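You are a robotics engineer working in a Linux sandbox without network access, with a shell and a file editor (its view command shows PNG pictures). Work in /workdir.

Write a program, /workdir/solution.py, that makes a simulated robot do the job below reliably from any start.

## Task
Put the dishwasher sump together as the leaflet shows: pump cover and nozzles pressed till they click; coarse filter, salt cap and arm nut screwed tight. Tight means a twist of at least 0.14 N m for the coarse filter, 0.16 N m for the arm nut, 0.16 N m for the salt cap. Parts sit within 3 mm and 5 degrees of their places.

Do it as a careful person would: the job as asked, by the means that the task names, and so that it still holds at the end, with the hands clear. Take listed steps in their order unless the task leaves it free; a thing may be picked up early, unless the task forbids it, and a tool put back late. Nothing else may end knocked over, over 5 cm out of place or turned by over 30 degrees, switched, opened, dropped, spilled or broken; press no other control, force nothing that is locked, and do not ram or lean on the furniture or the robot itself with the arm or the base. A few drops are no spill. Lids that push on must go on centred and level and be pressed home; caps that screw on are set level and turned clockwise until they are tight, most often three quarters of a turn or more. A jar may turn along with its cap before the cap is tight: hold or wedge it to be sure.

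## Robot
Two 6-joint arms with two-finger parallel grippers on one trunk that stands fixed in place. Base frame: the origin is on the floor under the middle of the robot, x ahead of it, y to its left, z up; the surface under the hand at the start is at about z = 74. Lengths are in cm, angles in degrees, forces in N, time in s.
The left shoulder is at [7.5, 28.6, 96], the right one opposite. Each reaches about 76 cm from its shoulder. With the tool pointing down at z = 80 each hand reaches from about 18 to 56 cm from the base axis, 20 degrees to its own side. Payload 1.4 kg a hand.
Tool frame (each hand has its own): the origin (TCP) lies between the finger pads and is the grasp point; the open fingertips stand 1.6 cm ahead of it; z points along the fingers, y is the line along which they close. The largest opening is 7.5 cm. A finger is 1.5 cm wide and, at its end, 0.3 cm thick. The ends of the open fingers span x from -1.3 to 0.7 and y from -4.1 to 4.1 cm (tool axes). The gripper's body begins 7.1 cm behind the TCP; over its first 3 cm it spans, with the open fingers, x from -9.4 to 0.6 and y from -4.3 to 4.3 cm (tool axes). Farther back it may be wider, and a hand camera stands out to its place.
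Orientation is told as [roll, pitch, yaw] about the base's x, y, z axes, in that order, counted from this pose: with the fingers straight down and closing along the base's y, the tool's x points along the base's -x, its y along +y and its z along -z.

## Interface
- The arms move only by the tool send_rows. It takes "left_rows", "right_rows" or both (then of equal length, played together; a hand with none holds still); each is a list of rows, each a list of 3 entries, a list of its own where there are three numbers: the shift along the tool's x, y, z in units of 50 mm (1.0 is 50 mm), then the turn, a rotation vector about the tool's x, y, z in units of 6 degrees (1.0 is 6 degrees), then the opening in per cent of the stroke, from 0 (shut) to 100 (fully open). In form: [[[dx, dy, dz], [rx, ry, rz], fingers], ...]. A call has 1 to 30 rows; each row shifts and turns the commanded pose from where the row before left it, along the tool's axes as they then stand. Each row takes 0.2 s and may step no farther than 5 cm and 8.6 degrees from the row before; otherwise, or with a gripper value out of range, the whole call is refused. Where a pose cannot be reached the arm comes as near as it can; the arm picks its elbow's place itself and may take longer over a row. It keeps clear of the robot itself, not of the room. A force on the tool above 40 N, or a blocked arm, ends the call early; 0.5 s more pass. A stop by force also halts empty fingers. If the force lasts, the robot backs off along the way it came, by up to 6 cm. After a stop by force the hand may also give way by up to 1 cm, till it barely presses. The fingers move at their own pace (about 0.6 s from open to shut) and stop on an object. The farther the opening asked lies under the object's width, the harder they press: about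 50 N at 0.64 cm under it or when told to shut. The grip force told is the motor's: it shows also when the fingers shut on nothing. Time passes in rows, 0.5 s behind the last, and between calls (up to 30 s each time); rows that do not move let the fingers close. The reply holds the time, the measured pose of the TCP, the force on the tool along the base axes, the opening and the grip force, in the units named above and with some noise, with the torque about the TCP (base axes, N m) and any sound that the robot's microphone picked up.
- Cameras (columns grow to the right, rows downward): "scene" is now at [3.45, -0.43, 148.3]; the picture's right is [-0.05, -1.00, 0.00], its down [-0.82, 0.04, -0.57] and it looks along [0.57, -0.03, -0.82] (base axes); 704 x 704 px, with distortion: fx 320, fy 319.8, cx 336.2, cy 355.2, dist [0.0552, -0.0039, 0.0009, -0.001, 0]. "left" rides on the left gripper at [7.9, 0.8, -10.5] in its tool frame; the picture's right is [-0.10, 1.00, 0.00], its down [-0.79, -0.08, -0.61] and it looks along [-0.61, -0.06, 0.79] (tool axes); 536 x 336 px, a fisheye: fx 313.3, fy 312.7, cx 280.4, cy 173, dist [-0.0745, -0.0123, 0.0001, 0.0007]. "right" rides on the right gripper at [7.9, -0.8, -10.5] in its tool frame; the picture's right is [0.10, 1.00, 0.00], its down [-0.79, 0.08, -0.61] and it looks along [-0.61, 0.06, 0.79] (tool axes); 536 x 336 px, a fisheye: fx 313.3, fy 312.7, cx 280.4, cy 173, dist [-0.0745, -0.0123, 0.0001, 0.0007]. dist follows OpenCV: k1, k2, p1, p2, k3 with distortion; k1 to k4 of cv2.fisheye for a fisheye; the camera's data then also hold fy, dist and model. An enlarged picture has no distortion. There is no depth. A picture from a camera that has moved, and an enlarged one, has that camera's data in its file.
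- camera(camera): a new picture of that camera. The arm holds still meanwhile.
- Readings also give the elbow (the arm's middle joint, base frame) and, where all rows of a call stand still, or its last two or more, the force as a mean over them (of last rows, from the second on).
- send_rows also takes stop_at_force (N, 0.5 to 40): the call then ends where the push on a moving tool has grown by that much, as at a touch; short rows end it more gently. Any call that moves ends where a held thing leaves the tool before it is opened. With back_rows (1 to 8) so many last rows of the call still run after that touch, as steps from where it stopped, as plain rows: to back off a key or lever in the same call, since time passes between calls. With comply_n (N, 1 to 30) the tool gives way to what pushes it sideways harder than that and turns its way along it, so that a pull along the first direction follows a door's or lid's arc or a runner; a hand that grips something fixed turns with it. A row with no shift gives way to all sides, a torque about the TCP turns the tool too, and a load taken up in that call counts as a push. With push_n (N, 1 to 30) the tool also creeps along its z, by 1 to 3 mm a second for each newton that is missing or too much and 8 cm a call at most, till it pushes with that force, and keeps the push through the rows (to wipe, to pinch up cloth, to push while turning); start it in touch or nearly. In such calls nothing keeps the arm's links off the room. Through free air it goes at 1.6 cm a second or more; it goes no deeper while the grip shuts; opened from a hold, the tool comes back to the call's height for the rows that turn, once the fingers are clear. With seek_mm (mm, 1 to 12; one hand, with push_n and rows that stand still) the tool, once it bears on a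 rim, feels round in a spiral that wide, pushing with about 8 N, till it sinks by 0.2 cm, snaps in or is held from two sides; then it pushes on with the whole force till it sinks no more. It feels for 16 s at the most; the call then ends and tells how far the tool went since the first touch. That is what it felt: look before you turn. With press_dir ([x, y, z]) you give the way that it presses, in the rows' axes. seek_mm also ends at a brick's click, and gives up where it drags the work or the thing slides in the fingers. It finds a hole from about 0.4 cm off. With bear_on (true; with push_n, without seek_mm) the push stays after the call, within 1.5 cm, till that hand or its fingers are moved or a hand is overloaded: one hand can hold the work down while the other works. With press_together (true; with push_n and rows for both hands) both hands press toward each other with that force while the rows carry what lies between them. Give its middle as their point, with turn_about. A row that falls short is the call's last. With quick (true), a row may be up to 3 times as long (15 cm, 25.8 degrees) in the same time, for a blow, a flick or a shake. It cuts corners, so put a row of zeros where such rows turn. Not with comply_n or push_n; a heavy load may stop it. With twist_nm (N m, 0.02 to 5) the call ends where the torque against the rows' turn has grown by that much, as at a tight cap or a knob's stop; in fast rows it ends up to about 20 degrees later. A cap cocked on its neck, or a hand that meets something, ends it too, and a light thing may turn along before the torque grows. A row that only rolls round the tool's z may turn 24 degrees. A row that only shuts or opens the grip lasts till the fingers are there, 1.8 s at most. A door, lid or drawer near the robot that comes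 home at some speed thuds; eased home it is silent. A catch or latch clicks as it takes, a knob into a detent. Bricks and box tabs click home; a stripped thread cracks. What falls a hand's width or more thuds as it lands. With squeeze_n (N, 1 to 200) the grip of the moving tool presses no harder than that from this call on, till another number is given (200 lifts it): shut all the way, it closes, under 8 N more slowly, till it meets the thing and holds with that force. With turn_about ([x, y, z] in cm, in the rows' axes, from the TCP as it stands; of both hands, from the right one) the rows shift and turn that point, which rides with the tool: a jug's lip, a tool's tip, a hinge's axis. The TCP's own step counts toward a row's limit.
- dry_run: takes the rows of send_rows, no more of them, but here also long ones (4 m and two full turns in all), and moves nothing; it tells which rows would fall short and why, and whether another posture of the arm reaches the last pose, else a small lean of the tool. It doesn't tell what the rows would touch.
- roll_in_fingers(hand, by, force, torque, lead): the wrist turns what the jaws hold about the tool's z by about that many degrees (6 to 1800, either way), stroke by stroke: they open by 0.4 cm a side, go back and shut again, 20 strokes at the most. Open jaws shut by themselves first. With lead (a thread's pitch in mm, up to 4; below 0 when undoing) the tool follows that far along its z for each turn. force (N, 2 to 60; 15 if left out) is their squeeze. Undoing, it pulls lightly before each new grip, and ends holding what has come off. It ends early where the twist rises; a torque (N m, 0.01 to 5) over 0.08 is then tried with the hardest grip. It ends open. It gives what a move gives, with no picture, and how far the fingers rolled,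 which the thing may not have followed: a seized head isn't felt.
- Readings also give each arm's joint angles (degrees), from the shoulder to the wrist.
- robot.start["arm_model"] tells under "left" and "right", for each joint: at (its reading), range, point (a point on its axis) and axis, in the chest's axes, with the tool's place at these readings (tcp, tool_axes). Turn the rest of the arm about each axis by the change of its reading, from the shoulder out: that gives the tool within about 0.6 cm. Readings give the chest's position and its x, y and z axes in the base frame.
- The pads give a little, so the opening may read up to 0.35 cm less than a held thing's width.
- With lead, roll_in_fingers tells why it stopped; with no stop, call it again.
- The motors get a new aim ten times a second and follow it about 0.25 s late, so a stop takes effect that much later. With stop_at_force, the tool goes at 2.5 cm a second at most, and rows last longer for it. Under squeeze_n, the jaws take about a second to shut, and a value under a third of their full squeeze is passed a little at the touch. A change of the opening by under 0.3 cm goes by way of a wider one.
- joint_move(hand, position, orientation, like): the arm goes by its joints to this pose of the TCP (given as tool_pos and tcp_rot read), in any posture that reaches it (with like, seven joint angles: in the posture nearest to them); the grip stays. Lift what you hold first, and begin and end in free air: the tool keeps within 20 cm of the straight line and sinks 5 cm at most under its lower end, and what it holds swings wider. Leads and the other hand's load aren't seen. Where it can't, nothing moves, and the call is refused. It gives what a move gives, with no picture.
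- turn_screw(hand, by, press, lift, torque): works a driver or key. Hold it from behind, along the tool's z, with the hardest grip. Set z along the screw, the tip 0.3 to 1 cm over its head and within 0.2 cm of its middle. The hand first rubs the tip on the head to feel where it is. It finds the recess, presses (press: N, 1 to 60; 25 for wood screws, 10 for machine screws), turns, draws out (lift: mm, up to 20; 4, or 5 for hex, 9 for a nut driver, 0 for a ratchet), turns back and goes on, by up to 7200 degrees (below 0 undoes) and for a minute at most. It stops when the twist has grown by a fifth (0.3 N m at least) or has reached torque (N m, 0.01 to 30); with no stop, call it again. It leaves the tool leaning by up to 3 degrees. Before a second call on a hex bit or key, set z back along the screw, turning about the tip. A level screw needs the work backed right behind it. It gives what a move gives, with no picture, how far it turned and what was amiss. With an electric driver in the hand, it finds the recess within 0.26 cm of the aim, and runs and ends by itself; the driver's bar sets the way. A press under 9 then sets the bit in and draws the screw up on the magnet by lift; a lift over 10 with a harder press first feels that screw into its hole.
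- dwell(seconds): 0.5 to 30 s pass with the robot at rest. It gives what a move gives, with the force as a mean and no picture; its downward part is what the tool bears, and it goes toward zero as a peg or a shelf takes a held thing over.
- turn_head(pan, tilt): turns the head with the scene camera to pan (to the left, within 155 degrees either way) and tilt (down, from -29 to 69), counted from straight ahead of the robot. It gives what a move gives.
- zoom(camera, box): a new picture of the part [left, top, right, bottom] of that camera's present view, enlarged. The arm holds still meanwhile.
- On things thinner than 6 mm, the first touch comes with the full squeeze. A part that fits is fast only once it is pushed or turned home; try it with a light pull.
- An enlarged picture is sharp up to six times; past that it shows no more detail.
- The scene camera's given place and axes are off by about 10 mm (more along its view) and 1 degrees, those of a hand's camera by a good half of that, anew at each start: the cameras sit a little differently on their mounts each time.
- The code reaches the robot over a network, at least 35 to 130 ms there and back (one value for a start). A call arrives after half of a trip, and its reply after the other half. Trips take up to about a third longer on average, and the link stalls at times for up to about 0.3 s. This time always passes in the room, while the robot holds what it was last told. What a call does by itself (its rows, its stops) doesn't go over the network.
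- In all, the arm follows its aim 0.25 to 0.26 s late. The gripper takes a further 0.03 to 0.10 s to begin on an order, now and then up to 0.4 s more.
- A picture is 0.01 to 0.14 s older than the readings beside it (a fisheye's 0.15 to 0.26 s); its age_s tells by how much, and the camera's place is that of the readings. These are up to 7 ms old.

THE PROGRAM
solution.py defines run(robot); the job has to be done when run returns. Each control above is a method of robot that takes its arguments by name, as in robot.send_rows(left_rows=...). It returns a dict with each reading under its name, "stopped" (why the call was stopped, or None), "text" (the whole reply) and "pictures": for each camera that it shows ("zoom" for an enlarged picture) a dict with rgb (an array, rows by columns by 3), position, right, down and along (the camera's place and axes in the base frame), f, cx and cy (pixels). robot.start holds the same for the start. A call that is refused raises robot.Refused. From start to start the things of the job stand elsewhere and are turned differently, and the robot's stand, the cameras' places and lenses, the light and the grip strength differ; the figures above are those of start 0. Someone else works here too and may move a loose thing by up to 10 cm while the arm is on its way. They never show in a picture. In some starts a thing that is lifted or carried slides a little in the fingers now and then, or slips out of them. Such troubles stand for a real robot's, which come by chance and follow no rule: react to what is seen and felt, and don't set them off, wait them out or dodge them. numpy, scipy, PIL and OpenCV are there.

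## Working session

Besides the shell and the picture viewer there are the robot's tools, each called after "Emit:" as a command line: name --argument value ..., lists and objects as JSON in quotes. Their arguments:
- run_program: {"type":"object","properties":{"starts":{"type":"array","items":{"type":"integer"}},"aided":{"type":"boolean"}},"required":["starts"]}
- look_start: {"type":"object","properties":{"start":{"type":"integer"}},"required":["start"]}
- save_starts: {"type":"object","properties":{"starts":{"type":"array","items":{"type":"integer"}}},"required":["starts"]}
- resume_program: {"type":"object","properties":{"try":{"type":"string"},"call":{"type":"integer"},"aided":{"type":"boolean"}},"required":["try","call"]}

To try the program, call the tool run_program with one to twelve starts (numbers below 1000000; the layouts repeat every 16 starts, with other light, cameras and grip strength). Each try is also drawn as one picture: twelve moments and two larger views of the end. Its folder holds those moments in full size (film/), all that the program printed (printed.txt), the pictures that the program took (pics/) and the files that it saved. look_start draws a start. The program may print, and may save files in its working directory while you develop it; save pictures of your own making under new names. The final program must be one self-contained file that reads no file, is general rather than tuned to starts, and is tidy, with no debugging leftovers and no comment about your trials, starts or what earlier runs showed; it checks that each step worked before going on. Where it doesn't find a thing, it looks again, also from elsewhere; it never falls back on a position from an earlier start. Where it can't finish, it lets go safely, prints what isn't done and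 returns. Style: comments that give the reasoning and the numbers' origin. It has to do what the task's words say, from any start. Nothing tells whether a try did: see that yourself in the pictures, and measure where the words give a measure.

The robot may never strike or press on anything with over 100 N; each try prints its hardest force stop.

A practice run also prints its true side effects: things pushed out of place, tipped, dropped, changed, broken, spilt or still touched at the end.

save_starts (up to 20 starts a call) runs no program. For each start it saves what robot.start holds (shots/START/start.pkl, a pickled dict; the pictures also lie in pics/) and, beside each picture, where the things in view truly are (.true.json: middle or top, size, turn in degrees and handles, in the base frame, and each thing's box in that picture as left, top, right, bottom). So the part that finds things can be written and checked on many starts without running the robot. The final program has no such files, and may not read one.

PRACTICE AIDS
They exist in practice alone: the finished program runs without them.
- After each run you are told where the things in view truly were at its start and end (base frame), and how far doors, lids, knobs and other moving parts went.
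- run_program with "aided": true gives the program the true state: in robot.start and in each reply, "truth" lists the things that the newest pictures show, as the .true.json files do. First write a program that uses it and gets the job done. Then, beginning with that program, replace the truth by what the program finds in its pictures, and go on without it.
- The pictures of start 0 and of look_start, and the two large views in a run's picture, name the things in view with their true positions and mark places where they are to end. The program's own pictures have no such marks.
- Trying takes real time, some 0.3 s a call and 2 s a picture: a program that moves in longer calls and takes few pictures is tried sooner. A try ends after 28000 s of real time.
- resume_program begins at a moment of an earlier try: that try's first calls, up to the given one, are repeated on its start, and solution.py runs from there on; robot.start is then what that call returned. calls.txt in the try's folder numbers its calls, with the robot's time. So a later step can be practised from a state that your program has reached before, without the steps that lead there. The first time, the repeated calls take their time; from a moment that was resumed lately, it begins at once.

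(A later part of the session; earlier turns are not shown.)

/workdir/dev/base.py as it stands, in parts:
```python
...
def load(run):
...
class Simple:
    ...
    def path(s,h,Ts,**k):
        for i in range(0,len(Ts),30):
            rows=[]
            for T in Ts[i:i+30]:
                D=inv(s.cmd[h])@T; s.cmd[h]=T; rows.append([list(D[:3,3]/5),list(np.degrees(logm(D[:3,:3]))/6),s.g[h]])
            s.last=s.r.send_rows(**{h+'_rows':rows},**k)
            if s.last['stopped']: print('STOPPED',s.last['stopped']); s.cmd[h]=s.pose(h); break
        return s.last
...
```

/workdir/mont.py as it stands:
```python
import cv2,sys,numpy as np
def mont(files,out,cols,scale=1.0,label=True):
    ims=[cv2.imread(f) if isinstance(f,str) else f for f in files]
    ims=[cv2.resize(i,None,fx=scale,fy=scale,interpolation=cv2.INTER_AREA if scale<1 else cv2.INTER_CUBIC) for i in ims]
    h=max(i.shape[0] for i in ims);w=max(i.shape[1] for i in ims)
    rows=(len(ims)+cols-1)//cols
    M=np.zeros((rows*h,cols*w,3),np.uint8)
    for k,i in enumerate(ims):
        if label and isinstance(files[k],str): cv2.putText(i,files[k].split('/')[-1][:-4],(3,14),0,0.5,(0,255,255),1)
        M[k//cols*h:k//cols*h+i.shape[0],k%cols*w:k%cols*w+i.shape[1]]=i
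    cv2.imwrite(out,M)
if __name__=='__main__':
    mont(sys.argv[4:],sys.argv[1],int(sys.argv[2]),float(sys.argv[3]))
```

```bash
cd /workdir && cat dev/base.py dev/lib.py dev/sumpcal.py dev/partcal.py
```

```text
import cv2, numpy as np, time, os, sys, pickle, json, glob
from scipy.spatial.transform import Rotation as Rot
np.set_printoptions(precision=2,suppress=True,linewidth=170)
R0=np.diag([-1.,1,-1])
def rot(rpy): return Rot.from_euler('xyz',rpy,degrees=True).as_matrix()@R0
def expm(v): return cv2.Rodrigues(np.asarray(v,float))[0]
def logm(R): return Rot.from_matrix(R).as_rotvec()
def frame(R=None,p=(0,0,0)):
    T=np.eye(4)
    if R is not None: T[:3,:3]=R
    T[:3,3]=p; return T
inv=np.linalg.inv
class Logged:
    """logs every call and reply (without rgb)"""
    def __init__(s,robot):
        s.r=robot; s.start=robot.start; s.Refused=robot.Refused; s.f=open('log.pkl','wb'); s.n=0; s.put('start',{},robot.start)
    def put(s,name,k,r):
        r=dict(r); r['pictures']={c:{a:b for a,b in p.items() if a!='rgb'} for c,p in r.get('pictures',{}).items()}
        pickle.dump((s.n,name,k,r),s.f); s.f.flush()
    def __getattr__(s,name):
        def f(**k):
            r=getattr(s.r,name)(**k); s.n+=1; s.put(name,k,r); return r
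        return f
def load(run):
    L=[]
    with open(run+'/log.pkl','rb') as f:
        while True:
            try: L.append(pickle.load(f))
            except EOFError: break
    files=sorted(glob.glob(run+'/pics/*.png'),key=lambda x:int(os.path.basename(x).split('_')[0]))
    n=sum(len(e[3]['pictures']) for e in L[1:])
    files=files[len(files)-n:]; i=0
    for e in L[1:]:
        for p in e[3]['pictures'].values():
            p['file']=files[i]; i+=1
    return L
class Kin:
    def __init__(s,start,h):
        m=start['arm_model'][h]; j=[0,1,3,4,5,6]; c=np.array(start['chest position'])
        s.at=np.radians(m['at'])[j]; s.rng=np.radians(m['range'])[j]; s.pt=np.array(m['point'])[j]+c
        s.ax=np.array(m['axis'])[j]; s.ax/=np.linalg.norm(s.ax,axis=1)[:,None]
        u,_,v=np.linalg.svd(np.array(m['tool_axes']).T); s.T0=frame(u@v,np.array(m['tcp'])+c)
    def fk(s,q,jac=False):
        T=np.eye(4); A=[];P=[]
        for a,p,d in zip(s.ax,s.pt,q-s.at):
            A.append(T[:3,:3]@a); P.append(T[:3,:3]@p+T[:3,3]); R=expm(a*d); T=T@frame(R,p-R@p)
        T=T@s.T0
        if not jac: return T
        A=np.array(A); return T,np.vstack([np.cross(A,T[:3,3]-np.array(P)).T,A.T])
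    def ik(s,G,q):
        q=np.array(q)
        for i in range(40):
            T,J=s.fk(q,True); e=np.r_[G[:3,3]-T[:3,3],20*logm(G[:3,:3]@T[:3,:3].T)]; J[3:]*=20
            if np.abs(e).max()<1e-4: break
            d=np.linalg.solve(J.T@J+0.05*np.eye(6),J.T@e); q=np.clip(q+d*min(1,0.4/np.abs(d).max()),*s.rng.T)
        return q,np.linalg.norm(e)
class Simple:
    def __init__(s,robot):
        s.r=Logged(robot); s.last=robot.start; s.kin={h:Kin(robot.start,h) for h in('left','right')}; s.cmd={h:s.pose(h) for h in s.kin}; s.g={h:100 for h in s.kin}
    def pose(s,h): return frame(rot(s.last[h+'_tcp_rot']),s.last[h+'_tool_pos'])
    def q(s,h): return np.radians(s.last[h+'_joint angles'])[[0,1,3,4,5,6]]
    def path(s,h,Ts,**k):
        for i in range(0,len(Ts),30):
            rows=[]
            for T in Ts[i:i+30]:
                D=inv(s.cmd[h])@T; s.cmd[h]=T; rows.append([list(D[:3,3]/5),list(np.degrees(logm(D[:3,:3]))/6),s.g[h]])
            s.last=s.r.send_rows(**{h+'_rows':rows},**k)
            if s.last['stopped']: print('STOPPED',s.last['stopped']); s.cmd[h]=s.pose(h); break
        return s.last
    def go(s,h,G,step=2.5,**k):
        A=s.cmd[h]; rv=logm(A[:3,:3].T@G[:3,:3]); d=G[:3,3]-A[:3,3]
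        n=int(max(np.linalg.norm(d)/step,np.degrees(np.linalg.norm(rv))/7))+1
        return s.path(h,[frame(A[:3,:3]@expm(rv*t),A[:3,3]+d*t) for t in np.arange(1,n+1)/n],**k)
def tool(h,p,tilt,roll):
    b=np.array([6,30 if h=='left' else -30]); az=np.arctan2(p[1]-b[1],p[0]-b[0])
    return frame(expm([0,0,az])@expm([0,-np.radians(tilt),0])@expm([0,0,np.radians(roll)])@R0,p)
import sys,itertools,collections; sys.path.insert(0,'/workdir/dev'); sys.path.insert(0,'/workdir')
from base import *
from mont import mont
from scipy.spatial.transform import Rotation
for _f in sorted(glob.glob('/workdir/src/*.py')): exec(compile(open(_f).read(),_f,'exec'))
def told(p): return frame(Rotation.from_matrix(np.array([p['right'],p['down'],p['along']]).T).as_matrix(),p['position'])
def rgbpic(p): p=dict(p); p['rgb']=cv2.imread(p['file'])[...,::-1].copy(); return p
def draw(v,pts,col=(0,0,255),im=None,s=1):
    if im is None: im=cv2.resize(v.rgb[...,::-1].copy(),None,fx=s,fy=s,interpolation=cv2.INTER_CUBIC)
    for u in v.pixels(pts): cv2.circle(im,tuple(np.clip(((u+.5)*s-.5)*16,-1e6,1e6).astype(int).tolist()),10,col,-1,cv2.LINE_AA,4)
    return im
from lib import *
P=dict(L=14.25,W=7.75,H=5.,x0=-12.75,x1=6.25,w=6.,fl=0.8,px=-9.1,py=2.4,pro=2.5,pri=2.2,pz=1.7,pinr=.25,pinz=2.3,fx=-2.8,fy=-.4,fro=3.,fri=2.65,fz=1.4,studr=.35,studz=2.3,
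 sx=-9.8,sy=-3.3,sro=1.25,sri=.6,sz=1.4,cx=3.5,cy=1.85,cr=1.2,cz=8.6,c2r=.6,c2z=11.5,c3r=.45,c3z=12.8,nx=10.55,ny=-3.9,nro=2.,nri=1.5,nz=6.2)
def sump(p):
    g=type('o',(),p); s=Shape(0.3)
    s.rectangle(-g.L,g.L,-g.W,g.W,g.H).rectangle(-g.L,g.L,-g.W,g.W,0).posts(-g.L,g.L,-g.W,g.W,0,g.H).rectangle(g.x0,g.x1,-g.w,g.w,g.H).rectangle(g.x0,g.x1,-g.w,g.w,g.fl)
    s.block(-g.L,g.x0,-g.W,g.W,0,g.H).block(g.x1,g.L,-g.W,g.W,0,g.H).block(-g.L,g.L,-g.W,-g.w,0,g.H).block(-g.L,g.L,g.w,g.W,0,g.H).block(-g.L,g.L,-g.W,g.W,0,g.fl)
    def tube(x,y,ro,ri,z0,z1): s.lathe([(ro,z0),(ro,z1),(ri,z1),(ri,z0)],(x,y),faint=(0,3))
    tube(g.px,g.py,g.pro,g.pri,g.fl,g.pz); tube(g.fx,g.fy,g.fro,g.fri,g.fl,g.fz); tube(g.sx,g.sy,g.sro,g.sri,g.fl,g.sz); tube(g.nx,g.ny,g.nro,g.nri,g.H,g.nz)
    s.circle(g.sro,g.fl,(g.sx,g.sy)).circle(g.nro,g.H,(g.nx,g.ny))
    s.lathe([(g.pinr,g.fl),(g.pinr,g.pinz),(0,g.pinz)],(g.px,g.py),faint=(0,))
    s.lathe([(g.studr,g.fl),(g.studr,g.studz),(0,g.studz)],(g.fx,g.fy),faint=(0,))
    s.lathe([(g.cr,g.fl),(g.cr,g.cz),(g.c2r,g.cz),(g.c2r,g.c2z),(g.c3r,g.c2z),(g.c3r,g.c3z),(0,g.c3z)],(g.cx,g.cy),faint=(4,))
    return s
def blind(v):
    for poly in ([(176,205),(192,225),(172,390),(345,390),(345,225),(362,205),(536,350),(536,536),(0,536),(0,335)],):
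        cv2.fillPoly(v.blind,[np.array(poly)],1)
def bundle(views,build,P,fixed=(),iters=(2,2,1.5,1,1,.7,.7,.5,.5),sig=0.3,camprior=None):
    keys=[k for k in P if k not in fixed]; P0=dict(P)
    for w in iters:
        S=build(P); Ss=[build({**P,k:P[k]+1e-5}) for k in keys]
        H=np.eye(len(keys))/sig**2; b=-np.array([P[k]-P0[k] for k in keys])/sig**2; back=[];res=[]
        for v in views:
            eye=v.pose[:3,3]; A,T=S.edges(eye); keep=v.shows(v.pixels(A))&~S.hides(eye,A)&((A-eye)@v.pose[:3,2]>3)
            if keep.sum()<10: continue
            u,n=v.outline(A[keep],T[keep]); J=normal_motion(v,A[keep],n,np.zeros(3))
            D=np.array([((s.edges(eye)[0][keep]-A[keep])*J[:,:3]).sum(1)/1e-5 for s in Ss]).T
            pl,st=v.crossings(u,n,int(3*w)+2); pull=st**2*np.exp(-.5*(pl/w)**2); pull/=(pull.sum(1)+.15)[:,None]*w*w
            W=pull.sum(1); r=(pull*pl).sum(1)
            Hc=J.T@(J*W[:,None])+(np.diag([1,1,1,300,300,300]) if camprior is None else inv(camprior)); Hx=J.T@(D*W[:,None]); bc=J.T@r
            H+=D.T@(D*W[:,None])-Hx.T@np.linalg.solve(Hc,Hx); b+=D.T@r-Hx.T@np.linalg.solve(Hc,bc); back.append((v,Hc,Hx,bc)); res.append(np.sqrt((pull*pl**2).sum()/W.sum()))
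        d=np.linalg.solve(H,b)
        for k,x in zip(keys,d): P[k]+=x
        for v,Hc,Hx,bc in back: v.pose=inv(nudged(np.eye(4),np.linalg.solve(Hc,bc-Hx@d)))@v.pose
    print('rms',np.mean(res),' '.join(f'{k}={P[k]:.3f}({s:.3f})' for k,s in zip(keys,np.sqrt(np.diag(inv(H))))))
if __name__=='__main__':
    L=load('runs/005_start3'); G=upright(47.38,-8.55,74,-np.pi/2); S=sump(P); views=[]
    for n,name,k,r in L:
        if name=='send_rows': last=r
        if name!='zoom' or k['box'][0]==190: continue
        p=r['pictures']['zoom']; v=View(rgbpic(p),told(p)); v.told=told(p); v.cam=k['camera']; v.n=n
        if k['camera']!='scene':
            blind(v); v.last=last
            if abs(last[k['camera']+'_tool_pos'][1]+5)>16: continue
        t=time.time(); Lv=lever(G[:3,3]-v.pose[:3,3])
        f=fitted([v],[(S,np.eye(4))],G,Lv@doubt(.7,.7,2,2)@Lv.T,tries=5); v.pose=inv(f.pose)@v.pose
        print(n,k['camera'],round(f.quality,2),f.count,offset(G@v.pose,v.told)*[1,1,1,57.3,57.3,57.3],round(time.time()-t,2)); 
        if f.quality>.4: views.append(v)
    bundle(views,sump,P,fixed=('L',)); bundle(views,sump,P,fixed=('L',)); S=sump(P)
    pickle.dump([(v.n,v.cam,v.told,v.pose,getattr(v,'last',None)) for v in views],open('tmp/v.pkl','wb'))
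    mont([draw(v,v.edges([(S,np.eye(4))])[0],s=704/v.size)[:560] for v in [views[i] for i in (0,3,7,15)]],'tmp/a.png',2)
from lib import *
from sumpcal import bundle
def o(p): return type('o',(),p)
def impeller(p):
    g=o(p); s=Shape(.1).lathe([(g.R,0),(g.R,g.d),(g.hr,g.d),(g.hr,g.H),(g.ir,g.H),(g.ir,0)],faint=(2,5))
    return s
def ring(p):
    g=o(p); return Shape(.1).lathe([(g.R,0),(g.R,g.H),(g.c,g.H),(g.i,g.iz),(g.i,0)],faint=(4,))
def nozzle(p):
    g=o(p); return Shape(.07).lathe([(g.R,.7),(g.R,g.a),(g.t,g.H),(g.d,g.H),(0,g.H)])
def nut(p):
    g=o(p); return Shape(.1).lathe([(g.R,0),(g.R,g.H),(g.i,g.H),(g.i,0)],faint=(3,))
def arm(p):
    g=o(p); s=Shape(.15).lathe([(g.R,0),(g.R,g.H),(g.c,g.H),(g.i,g.iz),(g.i,0)],faint=(0,4))
    s.block(-g.L,g.L,-g.W,g.W,0,g.h).rectangle(-g.L,g.L,-g.W,g.W,g.h).rectangle(-g.L,g.L,-g.W,g.W,0).posts(-g.L,g.L,-g.W,g.W,0,g.h)
    for x in (-g.b,-g.a,g.a,g.b): s.circle(g.hr,g.h,(x,0)).circle(g.hi,g.h-.03,(x,0))
    return s
def cap(p):
    g=o(p); return Shape(.12).lathe([(g.R,0),(g.R,g.a),(g.t,g.H),(0,g.H)])
def fine(p):
    g=o(p); return Shape(.15).lathe([(g.r,0),(g.r,g.a),(g.R,g.a),(g.R,g.H),(g.c,g.H),(g.i,g.iz),(g.i,0)],faint=(1,6))
def rib(s,g): return s.block(-g.l,g.l,-g.w,g.w,g.b,g.H).rectangle(-g.l,g.l,-g.w,g.w,g.H).rectangle(-g.l,g.l,-g.w,g.w,g.b).posts(-g.l,g.l,-g.w,g.w,g.b,g.H)
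def coarse(p):
    g=o(p); return rib(Shape(.15).lathe([(g.r,0),(g.r,g.a),(g.R,g.a),(g.R,g.b),(0,g.b)],faint=(1,)),g)
def cover(p):
    g=o(p); return rib(Shape(.15).lathe([(g.R,0),(g.R,g.b),(0,g.b)]),g)
def sieve(p):
    g=o(p); s=Shape(.25).block(-g.L,g.L,-g.W,g.W,0,.05).rectangle(-g.L,g.L,-g.W,g.W,g.h).rectangle(-g.l,g.l,-g.w,g.w,g.h)
    return s.lathe([(g.R,.1),(g.R,g.H),(g.i,g.H),(g.i,0.1)],(g.x,g.y),faint=(0,)).circle(g.hr,.1,(g.hx,g.hy))
def board(p):
    g=o(p); return Shape(.3).block(-g.L,g.L,-g.W,g.W,0,g.H).rectangle(-g.L,g.L,-g.W,g.W,g.H)
PP=dict(impeller=(impeller,dict(R=1.8,d=.22,hr=.65,H=2.,ir=.3),('R',),(38.3,-30.4,75.3,-84)),
 ring=(ring,dict(R=1.27,H=.8,c=.8,i=.72,iz=.7),('H',),(38.8,-35.8,75.3,0)),
 nozzle=(nozzle,dict(R=.75,a=1.8,t=.55,H=2.,d=.17),('R',),(32.8,-40.7,74.6,0)),
 nut=(nut,dict(R=1.5,H=1.5,i=.52),('R',),(39.3,-40.9,75.3,0)),
 arm=(arm,dict(R=1.6,H=2.,c=.8,i=.72,iz=1.9,L=10.2,W=1.3,h=1.3,a=4.6,b=8.2,hr=.52,hi=.42),('L',),(64.8,-34.7,74,-86)),
 cap=(cap,dict(R=2.42,a=1.5,t=2.25,H=1.8),('R',),(66.6,-51.8,74,0)),
 fine=(fine,dict(r=2.5,a=5.1,R=2.8,H=6.,c=2.25,i=2.,iz=5.8),('H',),(60.7,15.3,74,0)),
 coarse=(coarse,dict(r=1.8,a=5.8,R=2.4,b=6.1,l=2.2,w=.45,H=7.3),('R',),(56.6,23.4,74,-72)),
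 cover=(cover,dict(R=2.88,b=1.9,l=1.6,w=.4,H=3.1),('R',),(73.,21.4,74,-105)),
 sieve=(sieve,dict(L=10.1,W=6.6,l=9.75,w=6.25,h=.3,R=3.,i=2.68,H=1.2,x=.5,y=-.5,hr=1.45,hx=6.8,hy=1.8),('L',),(38.2,20.3,75.4,-104)))
def views5():
    L=load('runs/005_start3'); K={h:Kin(L[0][3],h) for h in ('left','right')}; out=[]
    X=dict(left=[-3.25,-0.15,0.95,3.71,-0.77,-0.53,-0.52,-0.07,1.28,-0.24,0.08,0.04],right=[2.32,0.3,1.21,-4.96,-0.13,3.36,-1.41,0.2,-0.01,0.11,0.27,0.07])
    G0=upright(47.38,-8.55,74,-np.pi/2); C=G0@inv(nudged(G0,[2.01,3.46,0,0,0,3.14*DEG]))
    for n,name,k,r in L:
        if name=='send_rows': last=r
        if name!='zoom' or k['camera']=='scene': continue
        h=k['camera']; p=r['pictures']['zoom']; T=frame(rot(last[h+'_tcp_rot']),last[h+'_tool_pos']); q=np.radians(last[h+'_joint angles'])[[0,1,3,4,5,6]]; x=np.array(X[h])
        az=q[0]*(1 if h=='right' else -1); E=dict(right=[-1.49,0.21,1.04,0.18,0,0.21],left=[-0.73,-0.2,1.33,-0.36,0.01,-0.49])[h]
        e=np.r_[[0,0,.4],turned(az)@[1.2,-3.3,-3.9]*DEG] if h=='right' else np.r_[[.5,1,-.5],turned(az)@[-.4,4.5,-1.1]*DEG]
        v=View(rgbpic(p),nudged(T,e)@nudged(inv(T)@told(p),np.array(E)*[1,1,1,DEG,DEG,DEG])); v.n=n
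        poly=(np.array([(176,205),(192,225),(172,390),(345,390),(345,225),(362,205),(536,350),(536,536),(0,536),(0,335)])-[268,277])/302*v.f+v.centre
        cv2.fillPoly(v.blind,[poly.astype(int)],1); out.append(v)
    return out
if __name__=='__main__':
  V=views5(); ims=[]
  for name in sys.argv[1:]:
    b,P,fx,(x,y,z,a)=PP[name]; S=b(P); G=upright(x,y,z,a*DEG); use=[]
    for v in V:
        c=apply(inv(v.pose),G[:3,3]); sc=v.f/c[2]
        if c[2]<5 or sc<(11 if name in('sieve','arm') else 19) or v.shows(v.pixels(apply(G,S.points))).mean()<.4: continue
        f=fitted([v],[(S,np.eye(4))],G,doubt(.7,.7,1,2),tries=4); v._maps={}
        if f.quality>.5:
            w=View.__new__(View); w.__dict__=dict(v.__dict__); w.pose=inv(f.pose)@v.pose; w.sc=sc*f.count**.5; use.append(w)
            print(v.n,round(f.quality,2),offset(f.pose,G)[:3].round(1),end='; ') if len(use)<5 else 0
    print('\n',name,len(use)); bundle(use,b,P,fixed=fx,iters=(4,3,3,2,2,1.5,1.5,1,1,1,.7,.7),sig=.1,camprior=doubt(.3,.3,.3,1)); S=b(P)
    for v in sorted(use,key=lambda v:-v.sc)[:2]:
        pts=v.edges([(S,np.eye(4))])[0]; u=v.pixels(pts); lo=np.maximum(u.min(0)-12,0).astype(int); n=int((u.max(0)-lo).max()+12); s=310/n
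        im=draw(v,pts,s=s); lo=(lo*s).astype(int); ims.append(im[lo[1]:lo[1]+310,lo[0]:lo[0]+310])
  mont(ims,'tmp/a.png',5)
```

View /workdir/tmp/a.png

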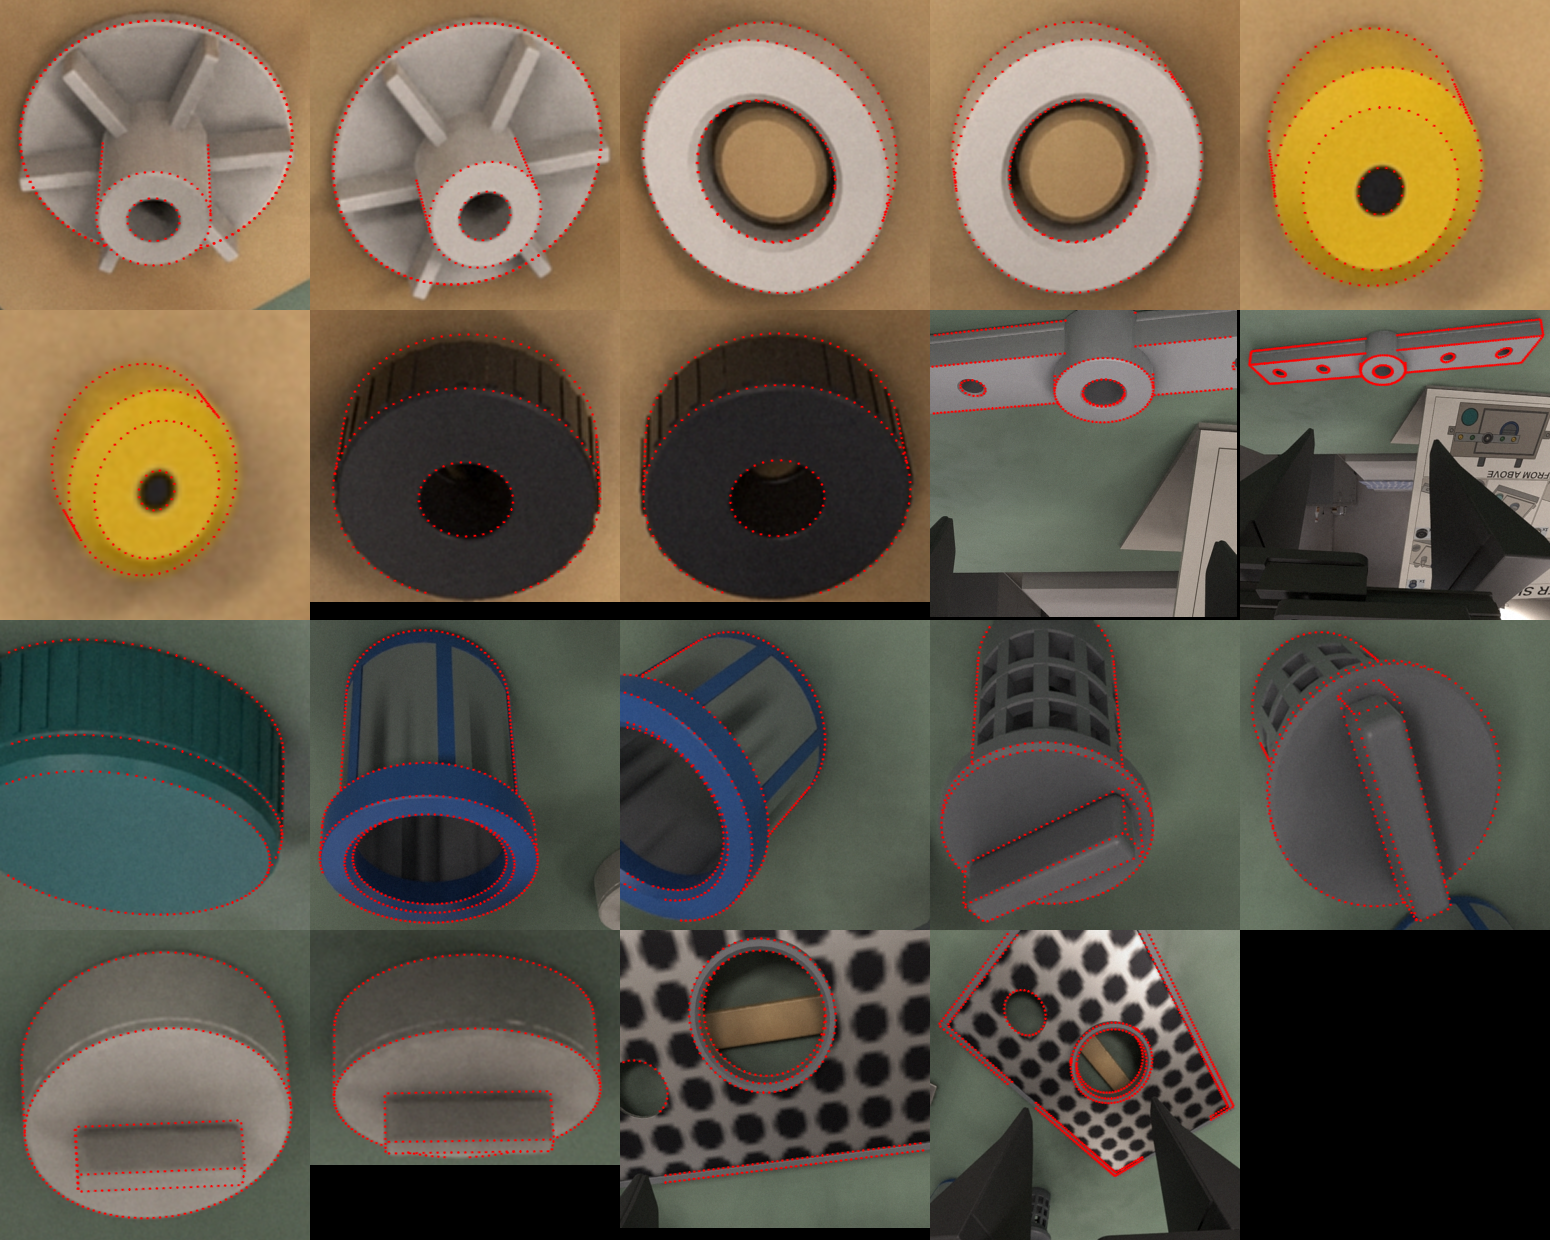

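View /workdir/start0/pics/000_scene.png

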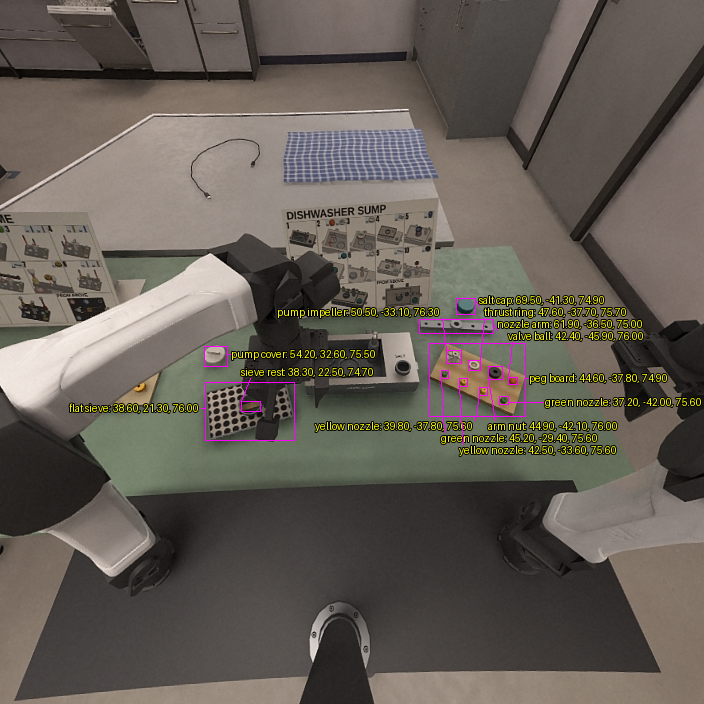

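```bash
cd /workdir && cat mont.py; ls runs/002_start3/pics runs/004_start3/pics; cat runs/002_start3/calls.txt | cut -c1-150 | head -30; cat runs/004_start3/calls.txt | cut -c1-120 | head -40; python3 -c "
import json;d=json.load(open('shots/3/pics/'+sorted(__import__('os').listdir('shots/3/pics'))[-1]));print(json.dumps(d)[:3000])"
```

```text
import cv2,sys,numpy as np
def mont(files,out,cols,scale=1.0,label=True):
    ims=[cv2.imread(f) if isinstance(f,str) else f for f in files]
    ims=[cv2.resize(i,None,fx=scale,fy=scale,interpolation=cv2.INTER_AREA if scale<1 else cv2.INTER_CUBIC) for i in ims]
    h=max(i.shape[0] for i in ims);w=max(i.shape[1] for i in ims)
    rows=(len(ims)+cols-1)//cols
    M=np.zeros((rows*h,cols*w,3),np.uint8)
    for k,i in enumerate(ims):
        if label and isinstance(files[k],str): cv2.putText(i,files[k].split('/')[-1][:-4],(3,14),0,0.5,(0,255,255),1)
        M[k//cols*h:k//cols*h+i.shape[0],k%cols*w:k%cols*w+i.shape[1]]=i
    cv2.imwrite(out,M)
if __name__=='__main__':
    mont(sys.argv[4:],sys.argv[1],int(sys.argv[2]),float(sys.argv[3]))
runs/002_start3/pics:
000_left.json
000_left.png
000_right.json
000_right.png
000_scene.json
000_scene.png
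001_zoom.json
001_zoom.png
002_zoom.json
002_zoom.png
003_zoom.json
003_zoom.png
004_zoom.json
004_zoom.png
005_zoom.json
005_zoom.png
006_zoom.json
006_zoom.png
007_zoom.json
007_zoom.png
008_zoom.json
008_zoom.png
009_zoom.json
009_zoom.png
010_zoom.json
010_zoom.png

runs/004_start3/pics:
000_left.json
000_left.png
000_right.json
000_right.png
000_scene.json
000_scene.png
005_right.json
005_right.png
006_zoom.json
006_zoom.png
007_zoom.json
007_zoom.png
008_zoom.json
008_zoom.png
010_right.json
010_right.png
011_zoom.json
011_zoom.png
012_zoom.json
012_zoom.png
013_zoom.json
013_zoom.png
055_scene.json
055_scene.png
057_left.json
057_left.png
058_zoom.json
058_zoom.png
061_right.json
061_right.png
062_zoom.json
062_zoom.png
1 0.1 s zoom
2 0.2 s zoom
3 0.3 s zoom
4 0.4 s zoom
5 0.5 s zoom
6 0.6 s zoom
7 0.7 s zoom
8 0.8 s zoom
9 1.0 s zoom
10 1.1 s zoom
1 4.2 s send_rows
2 5.0 s send_rows
3 5.8 s send_rows
4 6.0 s camera
5 6.1 s zoom
6 6.2 s zoom
7 6.3 s zoom
8 8.2 s send_rows
9 8.2 s camera
10 8.3 s zoom
11 8.4 s zoom
12 8.4 s zoom
13 9.2 s send_rows
14 10.0 s send_rows
15 10.8 s send_rows
16 11.5 s send_rows
17 12.3 s send_rows
18 13.1 s send_rows
19 13.9 s send_rows
20 14.6 s send_rows
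21 15.4 s send_rows
22 16.2 s send_rows
23 17.0 s send_rows
24 17.7 s send_rows
25 18.5 s send_rows
26 19.3 s send_rows
27 20.1 s send_rows
28 20.9 s send_rows
29 21.6 s send_rows
30 22.4 s send_rows
31 23.2 s send_rows
32 23.9 s send_rows
33 24.7 s send_rows
34 25.5 s send_rows
35 26.3 s send_rows
36 27.1 s send_rows
37 27.8 s send_rows
38 28.6 s send_rows
39 29.5 s send_rows
40 30.3 s send_rows
{"time_s": 0.0, "things": [{"name": "pump impeller", "centre": [38.3, -30.4, 76.3], "size": [3.6, 3.6, 2.0], "yaw": -84.0, "tilt": 0, "foot_top_z": [75.3, 77.3], "box": [419, 411, 432, 423]}, {"name": "valve ball", "centre": [39.8, -45.5, 76.0], "size": [1.8, 1.8, 1.8], "yaw": 6.0, "tilt": 0, "foot_top_z": [75.1, 76.9], "box": [472, 403, 479, 409]}, {"name": "flat sieve", "centre": [38.2, 20.3, 76.0], "size": [20.2, 13.2, 1.2], "yaw": -104.0, "tilt": 0, "foot_top_z": [75.4, 76.6], "box": [199, 414, 289, 472]}, {"name": "fine filter", "centre": [60.7, 15.3, 77.0], "size": [5.7, 5.6, 6.0], "yaw": -93.0, "tilt": 0, "foot_top_z": [74.0, 80.0], "box": [256, 357, 276, 381]}, {"name": "thrust ring", "centre": [38.8, -35.8, 75.7], "size": [2.6, 2.5, 0.8], "yaw": -84.0, "tilt": 0, "foot_top_z": [75.3, 76.1], "box": [438, 408, 449, 418]}, {"name": "nozzle arm", "centre": [64.8, -34.7, 75.0], "size": [20.4, 3.2, 2.0], "yaw": -86.0, "tilt": 0, "foot_top_z": [74.0, 76.0], "box": [383, 340, 441, 357]}, {"name": "pump cover", "centre": [73.0, 21.4, 75.5], "size": [5.8, 5.8, 3.1], "yaw": -105.0, "tilt": 0, "foot_top_z": [74.0, 77.1], "box": [243, 340, 260, 355]}, {"name": "coarse filter", "centre": [56.6, 23.4, 77.6], "size": [4.8, 4.8, 7.3], "yaw": -72.0, "tilt": 0, "foot_top_z": [74.0, 81.3], "box": [229, 372, 248, 393]}, {"name": "arm nut", "centre": [39.3, -40.9, 76.0], "size": [3.0, 3.0, 1.5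], "yaw": -84.0, "tilt": 0, "foot_top_z": [75.3, 76.8], "box": [454, 403, 467, 414]}, {"name": "yellow nozzle", "centre": [32.8, -40.7, 75.6], "size": [1.5, 1.5, 2.0], "yaw": -84.0, "tilt": 0, "foot_top_z": [74.6, 76.6], "box": [466, 427, 474, 434]}, {"name": "green nozzle", "centre": [31.8, -30.7, 75.6], "size": [1.5, 1.5, 2.0], "yaw": -84.0, "tilt": 0, "foot_top_z": [74.6, 76.6], "box": [432, 435, 440, 442]}, {"name": "green nozzle", "centre": [33.3, -45.7, 75.6], "size": [1.5, 1.5, 2.0], "yaw": -84.0, "tilt": 0, "foot_top_z": [74.6, 76.6], "box": [482, 423, 490, 431]}, {"name": "yellow nozzle", "centre": [32.3, -35.7, 75.6], "size": [1.5, 1.5, 2.0], "yaw": -84.0, "tilt": 0, "foot_top_z": [74.6, 76.6], "box": [449, 431, 456, 438]}, {"name": "salt cap", "centre": [66.6, -51.8, 74.9], "size": [4.9, 4.9, 1.8], "yaw": -72.0, "tilt": 0, "foot_top_z": [74.0, 75.8], "box": [449, 334, 465, 347]}, {"name": "sieve rest", "centre": [38.5, 21.5, 74.7], "size": [11.5, 10.0, 1.4], "yaw": -104.0, "tilt": 0, "foot_top_z": [74.0, 75.4], "box": [238, 439, 257, 447]}, {"name": "peg board", "centre": [36.5, -37.8, 74.9], "size": [21.0, 12.4, 1.9], "yaw": -84.0, "tilt": 0, "foot_top_z": [74.0, 75.9], "box": [409, 395, 500, 453]}]}
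```

```bash
cd /workdir && python3 mont.py tmp/a.png 2 1.0 runs/002_start3/pics/00[1-4]_zoom.png && python3 dev/sumpcal.py 2>&1 | tail -2 && cp tmp/a.png tmp/b.png && python3 mont.py tmp/a.png 2 1.0 runs/002_start3/pics/00[1-4]_zoom.png
```

```text
rms 0.34129354 W=7.796(0.001) H=5.053(0.007) x0=-12.754(0.002) x1=6.264(0.002) w=5.991(0.001) fl=1.106(0.007) px=-9.047(0.002) py=2.197(0.002) pro=2.485(0.001) pri=2.139(0.002) pz=2.206(0.007) pinr=0.231(0.002) pinz=2.654(0.009) fx=-2.745(0.002) fy=-0.492(0.002) fro=2.983(0.001) fri=2.555(0.002) fz=1.752(0.008) studr=0.276(0.002) studz=2.678(0.010) sx=-9.743(0.003) sy=-3.427(0.003) sro=1.294(0.002) sri=0.617(0.003) sz=1.543(0.009) cx=3.563(0.003) cy=1.819(0.003) cr=1.311(0.001) cz=8.751(0.008) c2r=0.688(0.002) c2z=11.657(0.010) c3r=0.495(0.002) c3z=12.943(0.009) nx=10.572(0.003) ny=-3.995(0.003) nro=1.935(0.002) nri=1.468(0.002) nz=6.456(0.008)
rms 0.33053356 W=7.799(0.001) H=5.047(0.007) x0=-12.758(0.002) x1=6.262(0.002) w=5.991(0.001) fl=1.101(0.007) px=-9.051(0.002) py=2.199(0.002) pro=2.485(0.001) pri=2.140(0.002) pz=2.198(0.007) pinr=0.232(0.002) pinz=2.647(0.009) fx=-2.747(0.002) fy=-0.493(0.002) fro=2.983(0.001) fri=2.539(0.002) fz=1.783(0.008) studr=0.276(0.002) studz=2.674(0.010) sx=-9.736(0.003) sy=-3.459(0.003) sro=1.292(0.002) sri=0.595(0.004) sz=1.593(0.009) cx=3.561(0.003) cy=1.818(0.003) cr=1.311(0.001) cz=8.747(0.008) c2r=0.689(0.002) c2z=11.654(0.010) c3r=0.495(0.002) c3z=12.940(0.009) nx=10.571(0.003) ny=-3.996(0.003) nro=1.935(0.002) nri=1.468(0.002) nz=6.452(0.008)
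```

View /workdir/tmp/a.png

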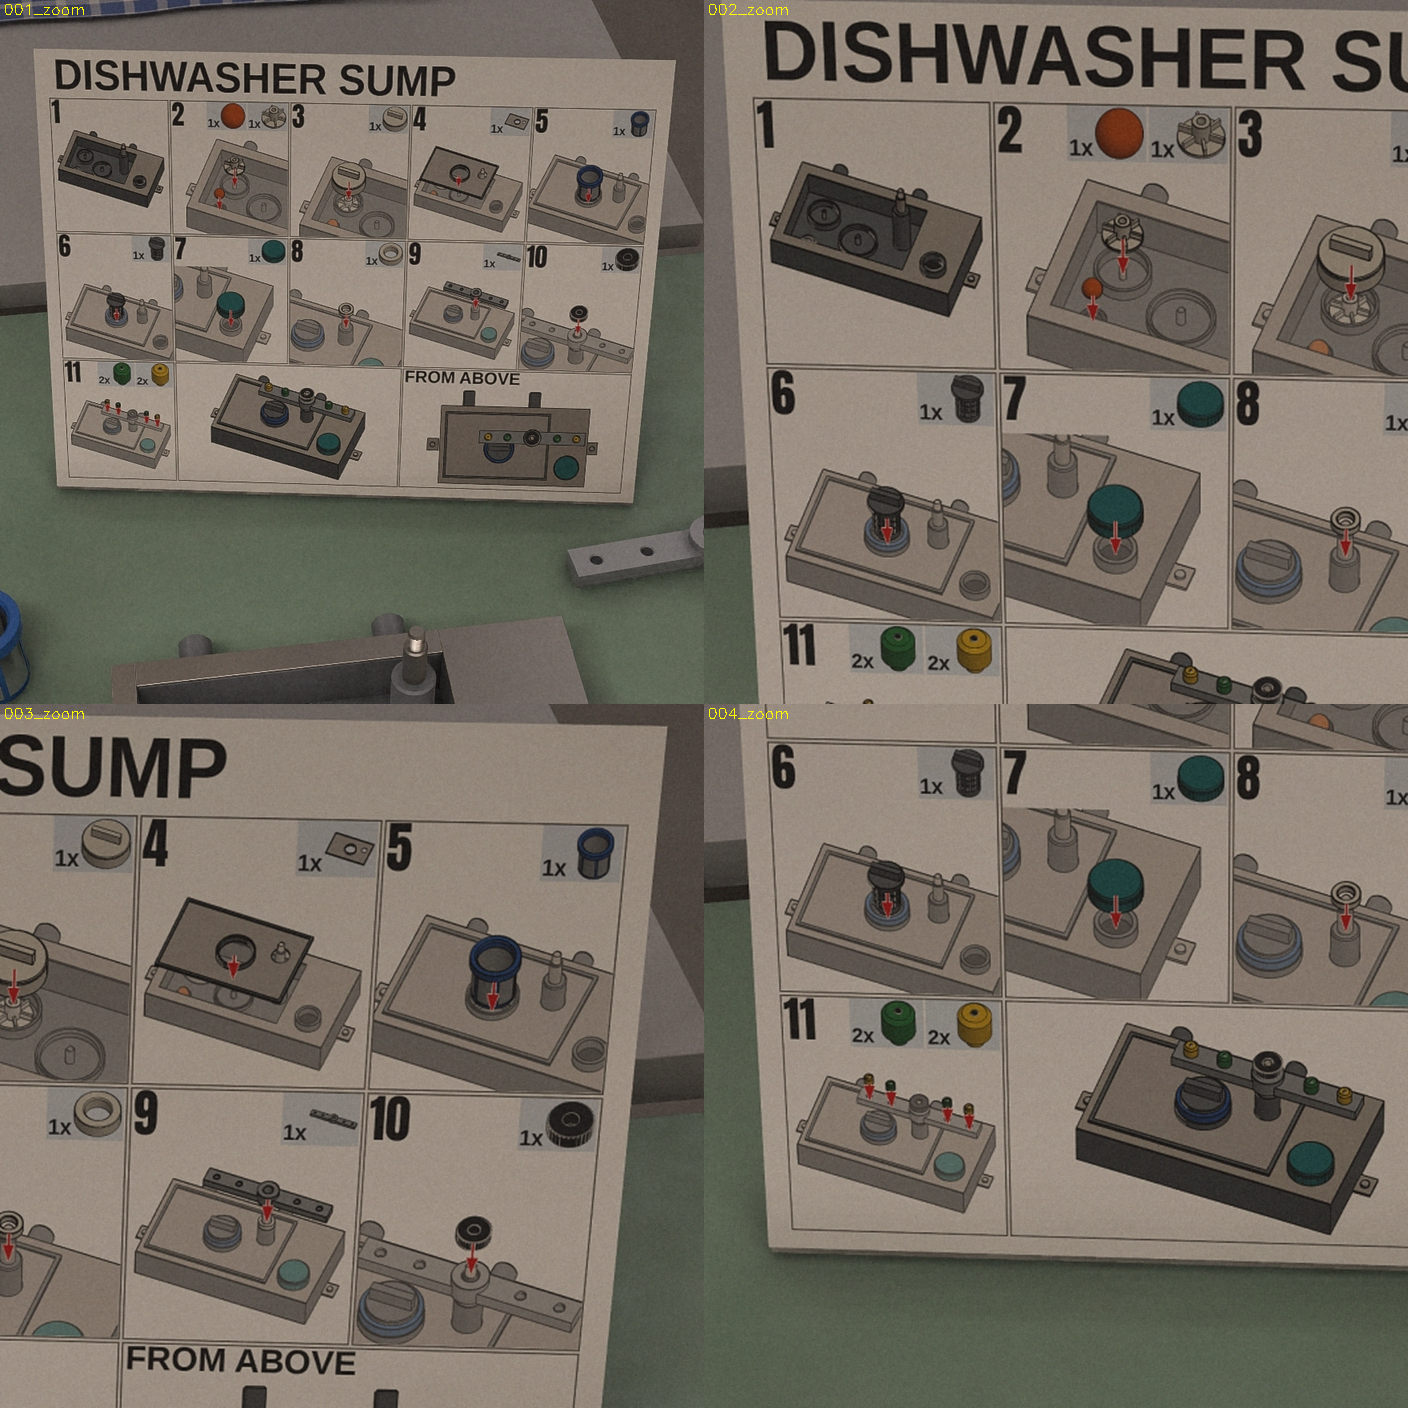

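View /workdir/tmp/b.png

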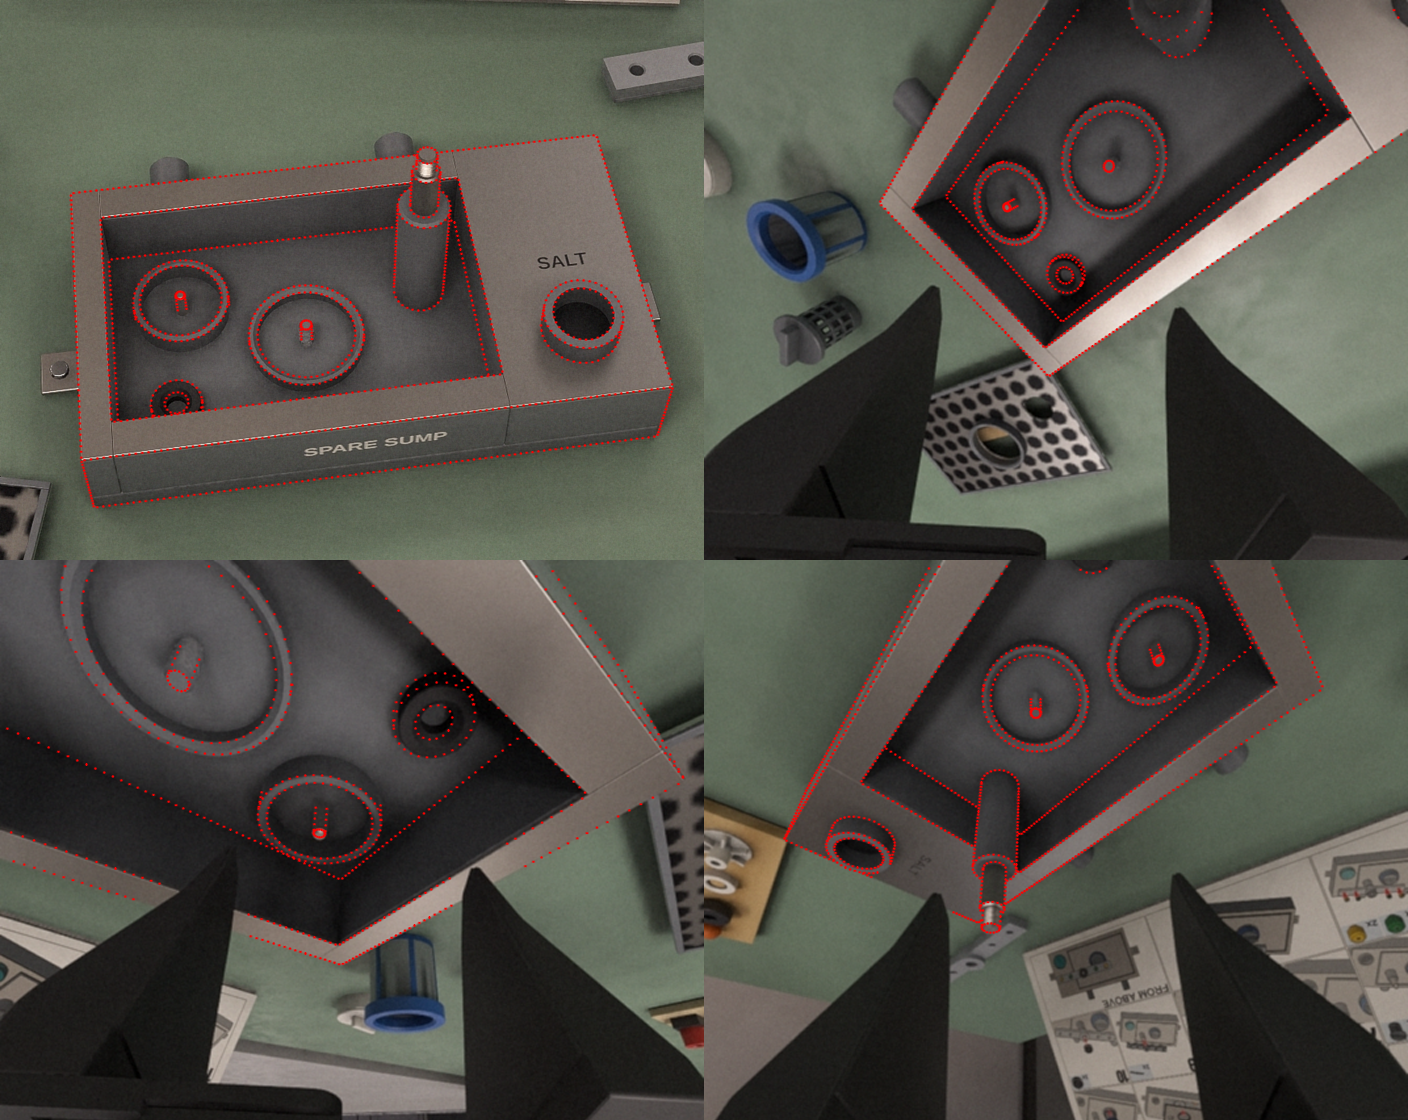

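```bash
cd /workdir && stat -c '%n %w %y' runs/008_start*/log.pkl; cat solution.py tmp/t.py; cat > tmp/r.py <<'E'
import sys; sys.path.insert(0,'/workdir/dev')
from lib import *
s=pickle.load(open('shots/3/start.pkl','rb')); print(s['arm_model']['right']); print(s['arm_model']['left']['range'],s['arm_model']['left']['point'][:2])
D=collections.defaultdict(list)
for i in range(16):
    T={}
    for f in glob.glob(f'shots/{i}/pics/*.true.json'):
        for t in json.load(open(f))['things']: T[t['name']]=t
    for n in ('pump cover','coarse filter','fine filter','flat sieve','salt cap','nozzle arm','pump impeller','valve ball'):
        if n in T: c=T[n]['centre']; D[n].append(round(np.hypot(c[0]-6,abs(c[1])-30)))
        else: D[n].append(0)
for n in D: print(n,D[n])
E
python3 tmp/r.py
```

```text
runs/008_start3/log.pkl 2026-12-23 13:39:03.961034878 +0000 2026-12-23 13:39:40.937039883 +0000
runs/008_start8/log.pkl 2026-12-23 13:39:03.109034916 +0000 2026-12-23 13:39:38.566472539 +0000
import sys; sys.path.insert(0,'/workdir/dev')
from base import *
def run(robot):
    S=Simple(robot); h='right'; K=S.kin[h]; G=tool(h,(47,-6,92),20,0); S.go(h,G); q0=K.ik(G,S.q(h))[0]; out=[]
    seq=[0]*6+list(np.arange(1,21)*.07)+[1.4]*5+list(1.4-np.arange(1,31)*.07)+[-.7]*5+list(-.7+np.arange(1,11)*.2)+[1.3]*3+[-1]*4+[1]*4
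    for s in seq:
        q=q0+np.radians(s); r=S.path(h,[K.fk(q)]); out.append((q-q0,K.ik(S.pose(h),q)[0]-q0,S.q(h)-q0,K.fk(q,True)[1].T@np.r_[np.array(r[h+'_ft_force'])/100,r[h+'_ft_torque']]))
    pickle.dump(np.array(out),open('out.pkl','wb'))
import sys; sys.path.insert(0,'dev')
from lib import *
ims=[]
for j in range(6):
  for R in sorted(glob.glob('runs/*'))[-2:]:
    o=pickle.load(open(R+'/out.pkl','rb')); im=np.full((230,760,3),255,np.uint8)
    for y in np.arange(-1.5,2.1,.5): cv2.line(im,(0,int(130-y*60)),(760,int(130-y*60)),(220,220,220))
    for k,c,s in ((0,(0,0,0),57.3),(1,(0,0,255),57.3),(3,(255,128,0),[1,1,1,5,5,5][j])):
        cv2.polylines(im,[np.c_[np.arange(len(o))*8.6,130-o[:,k,j]*s*60].astype(int)],False,c,1,cv2.LINE_AA)
    ims.append(im)
mont(ims,'tmp/a.png',2)
{'at': [-46.61, 3.72, 0.0, 92.92, 82.84, 90.62, -46.35], 'range': [[-148.0, 173.0], [-88.0, 118.0], [0.0, 0.0], [2.0, 175.0], [-88.0, 88.0], [2.0, 178.0], [-118.0, 118.0]], 'point': [[6.0, -30.0, -4.09], [7.38, -31.45, 0.0], [7.38, -31.45, 0.0], [8.55, -32.7, 26.34], [25.74, -50.89, 29.47], [28.5, -53.81, 22.11], [25.78, -50.99, 18.54]], 'axis': [[0.0, 0.0, 1.0], [0.7267, 0.6869, 0.0], [0.0, 0.0, 0.0], [0.7267, 0.6869, 0.0], [0.7267, 0.6869, 0.0], [-0.6869, 0.7267, -0.0089], [-0.0018, -0.014, -0.9999]], 'slides': [False, False, False, False, False, False, False], 'tcp': [21.36, -51.15, 5.45], 'tool_axes': [[-1.0, 0.0047, 0.0017], [0.0047, 0.9999, -0.014], [-0.0018, -0.014, -0.9999]]}
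[[-148.0, 173.0], [-88.0, 118.0], [0.0, 0.0], [2.0, 175.0], [-88.0, 88.0], [2.0, 178.0], [-118.0, 118.0]] [[6.0, 30.0, -4.09], [8.0, 30.0, 0.0]]
pump cover [48, 54, 60, 68, 53, 69, 54, 54, 68, 62, 56, 55, 60, 50, 52, 64]
coarse filter [64, 52, 49, 51, 48, 66, 46, 51, 53, 53, 60, 63, 69, 48, 60, 53]
fine filter [57, 54, 56, 57, 58, 54, 58, 62, 63, 60, 61, 60, 56, 62, 46, 64]
flat sieve [34, 35, 33, 34, 32, 34, 35, 36, 40, 33, 33, 37, 34, 34, 33, 32]
salt cap [64, 67, 62, 64, 64, 64, 62, 62, 65, 66, 69, 52, 67, 60, 59, 69]
nozzle arm [56, 55, 57, 59, 55, 54, 51, 56, 55, 56, 52, 56, 54, 57, 51, 52]
pump impeller [45, 32, 37, 32, 37, 36, 35, 38, 38, 38, 35, 29, 45, 42, 33, 41]
valve ball [40, 42, 42, 37, 40, 47, 37, 40, 34, 37, 40, 40, 42, 40, 44, 47]
```

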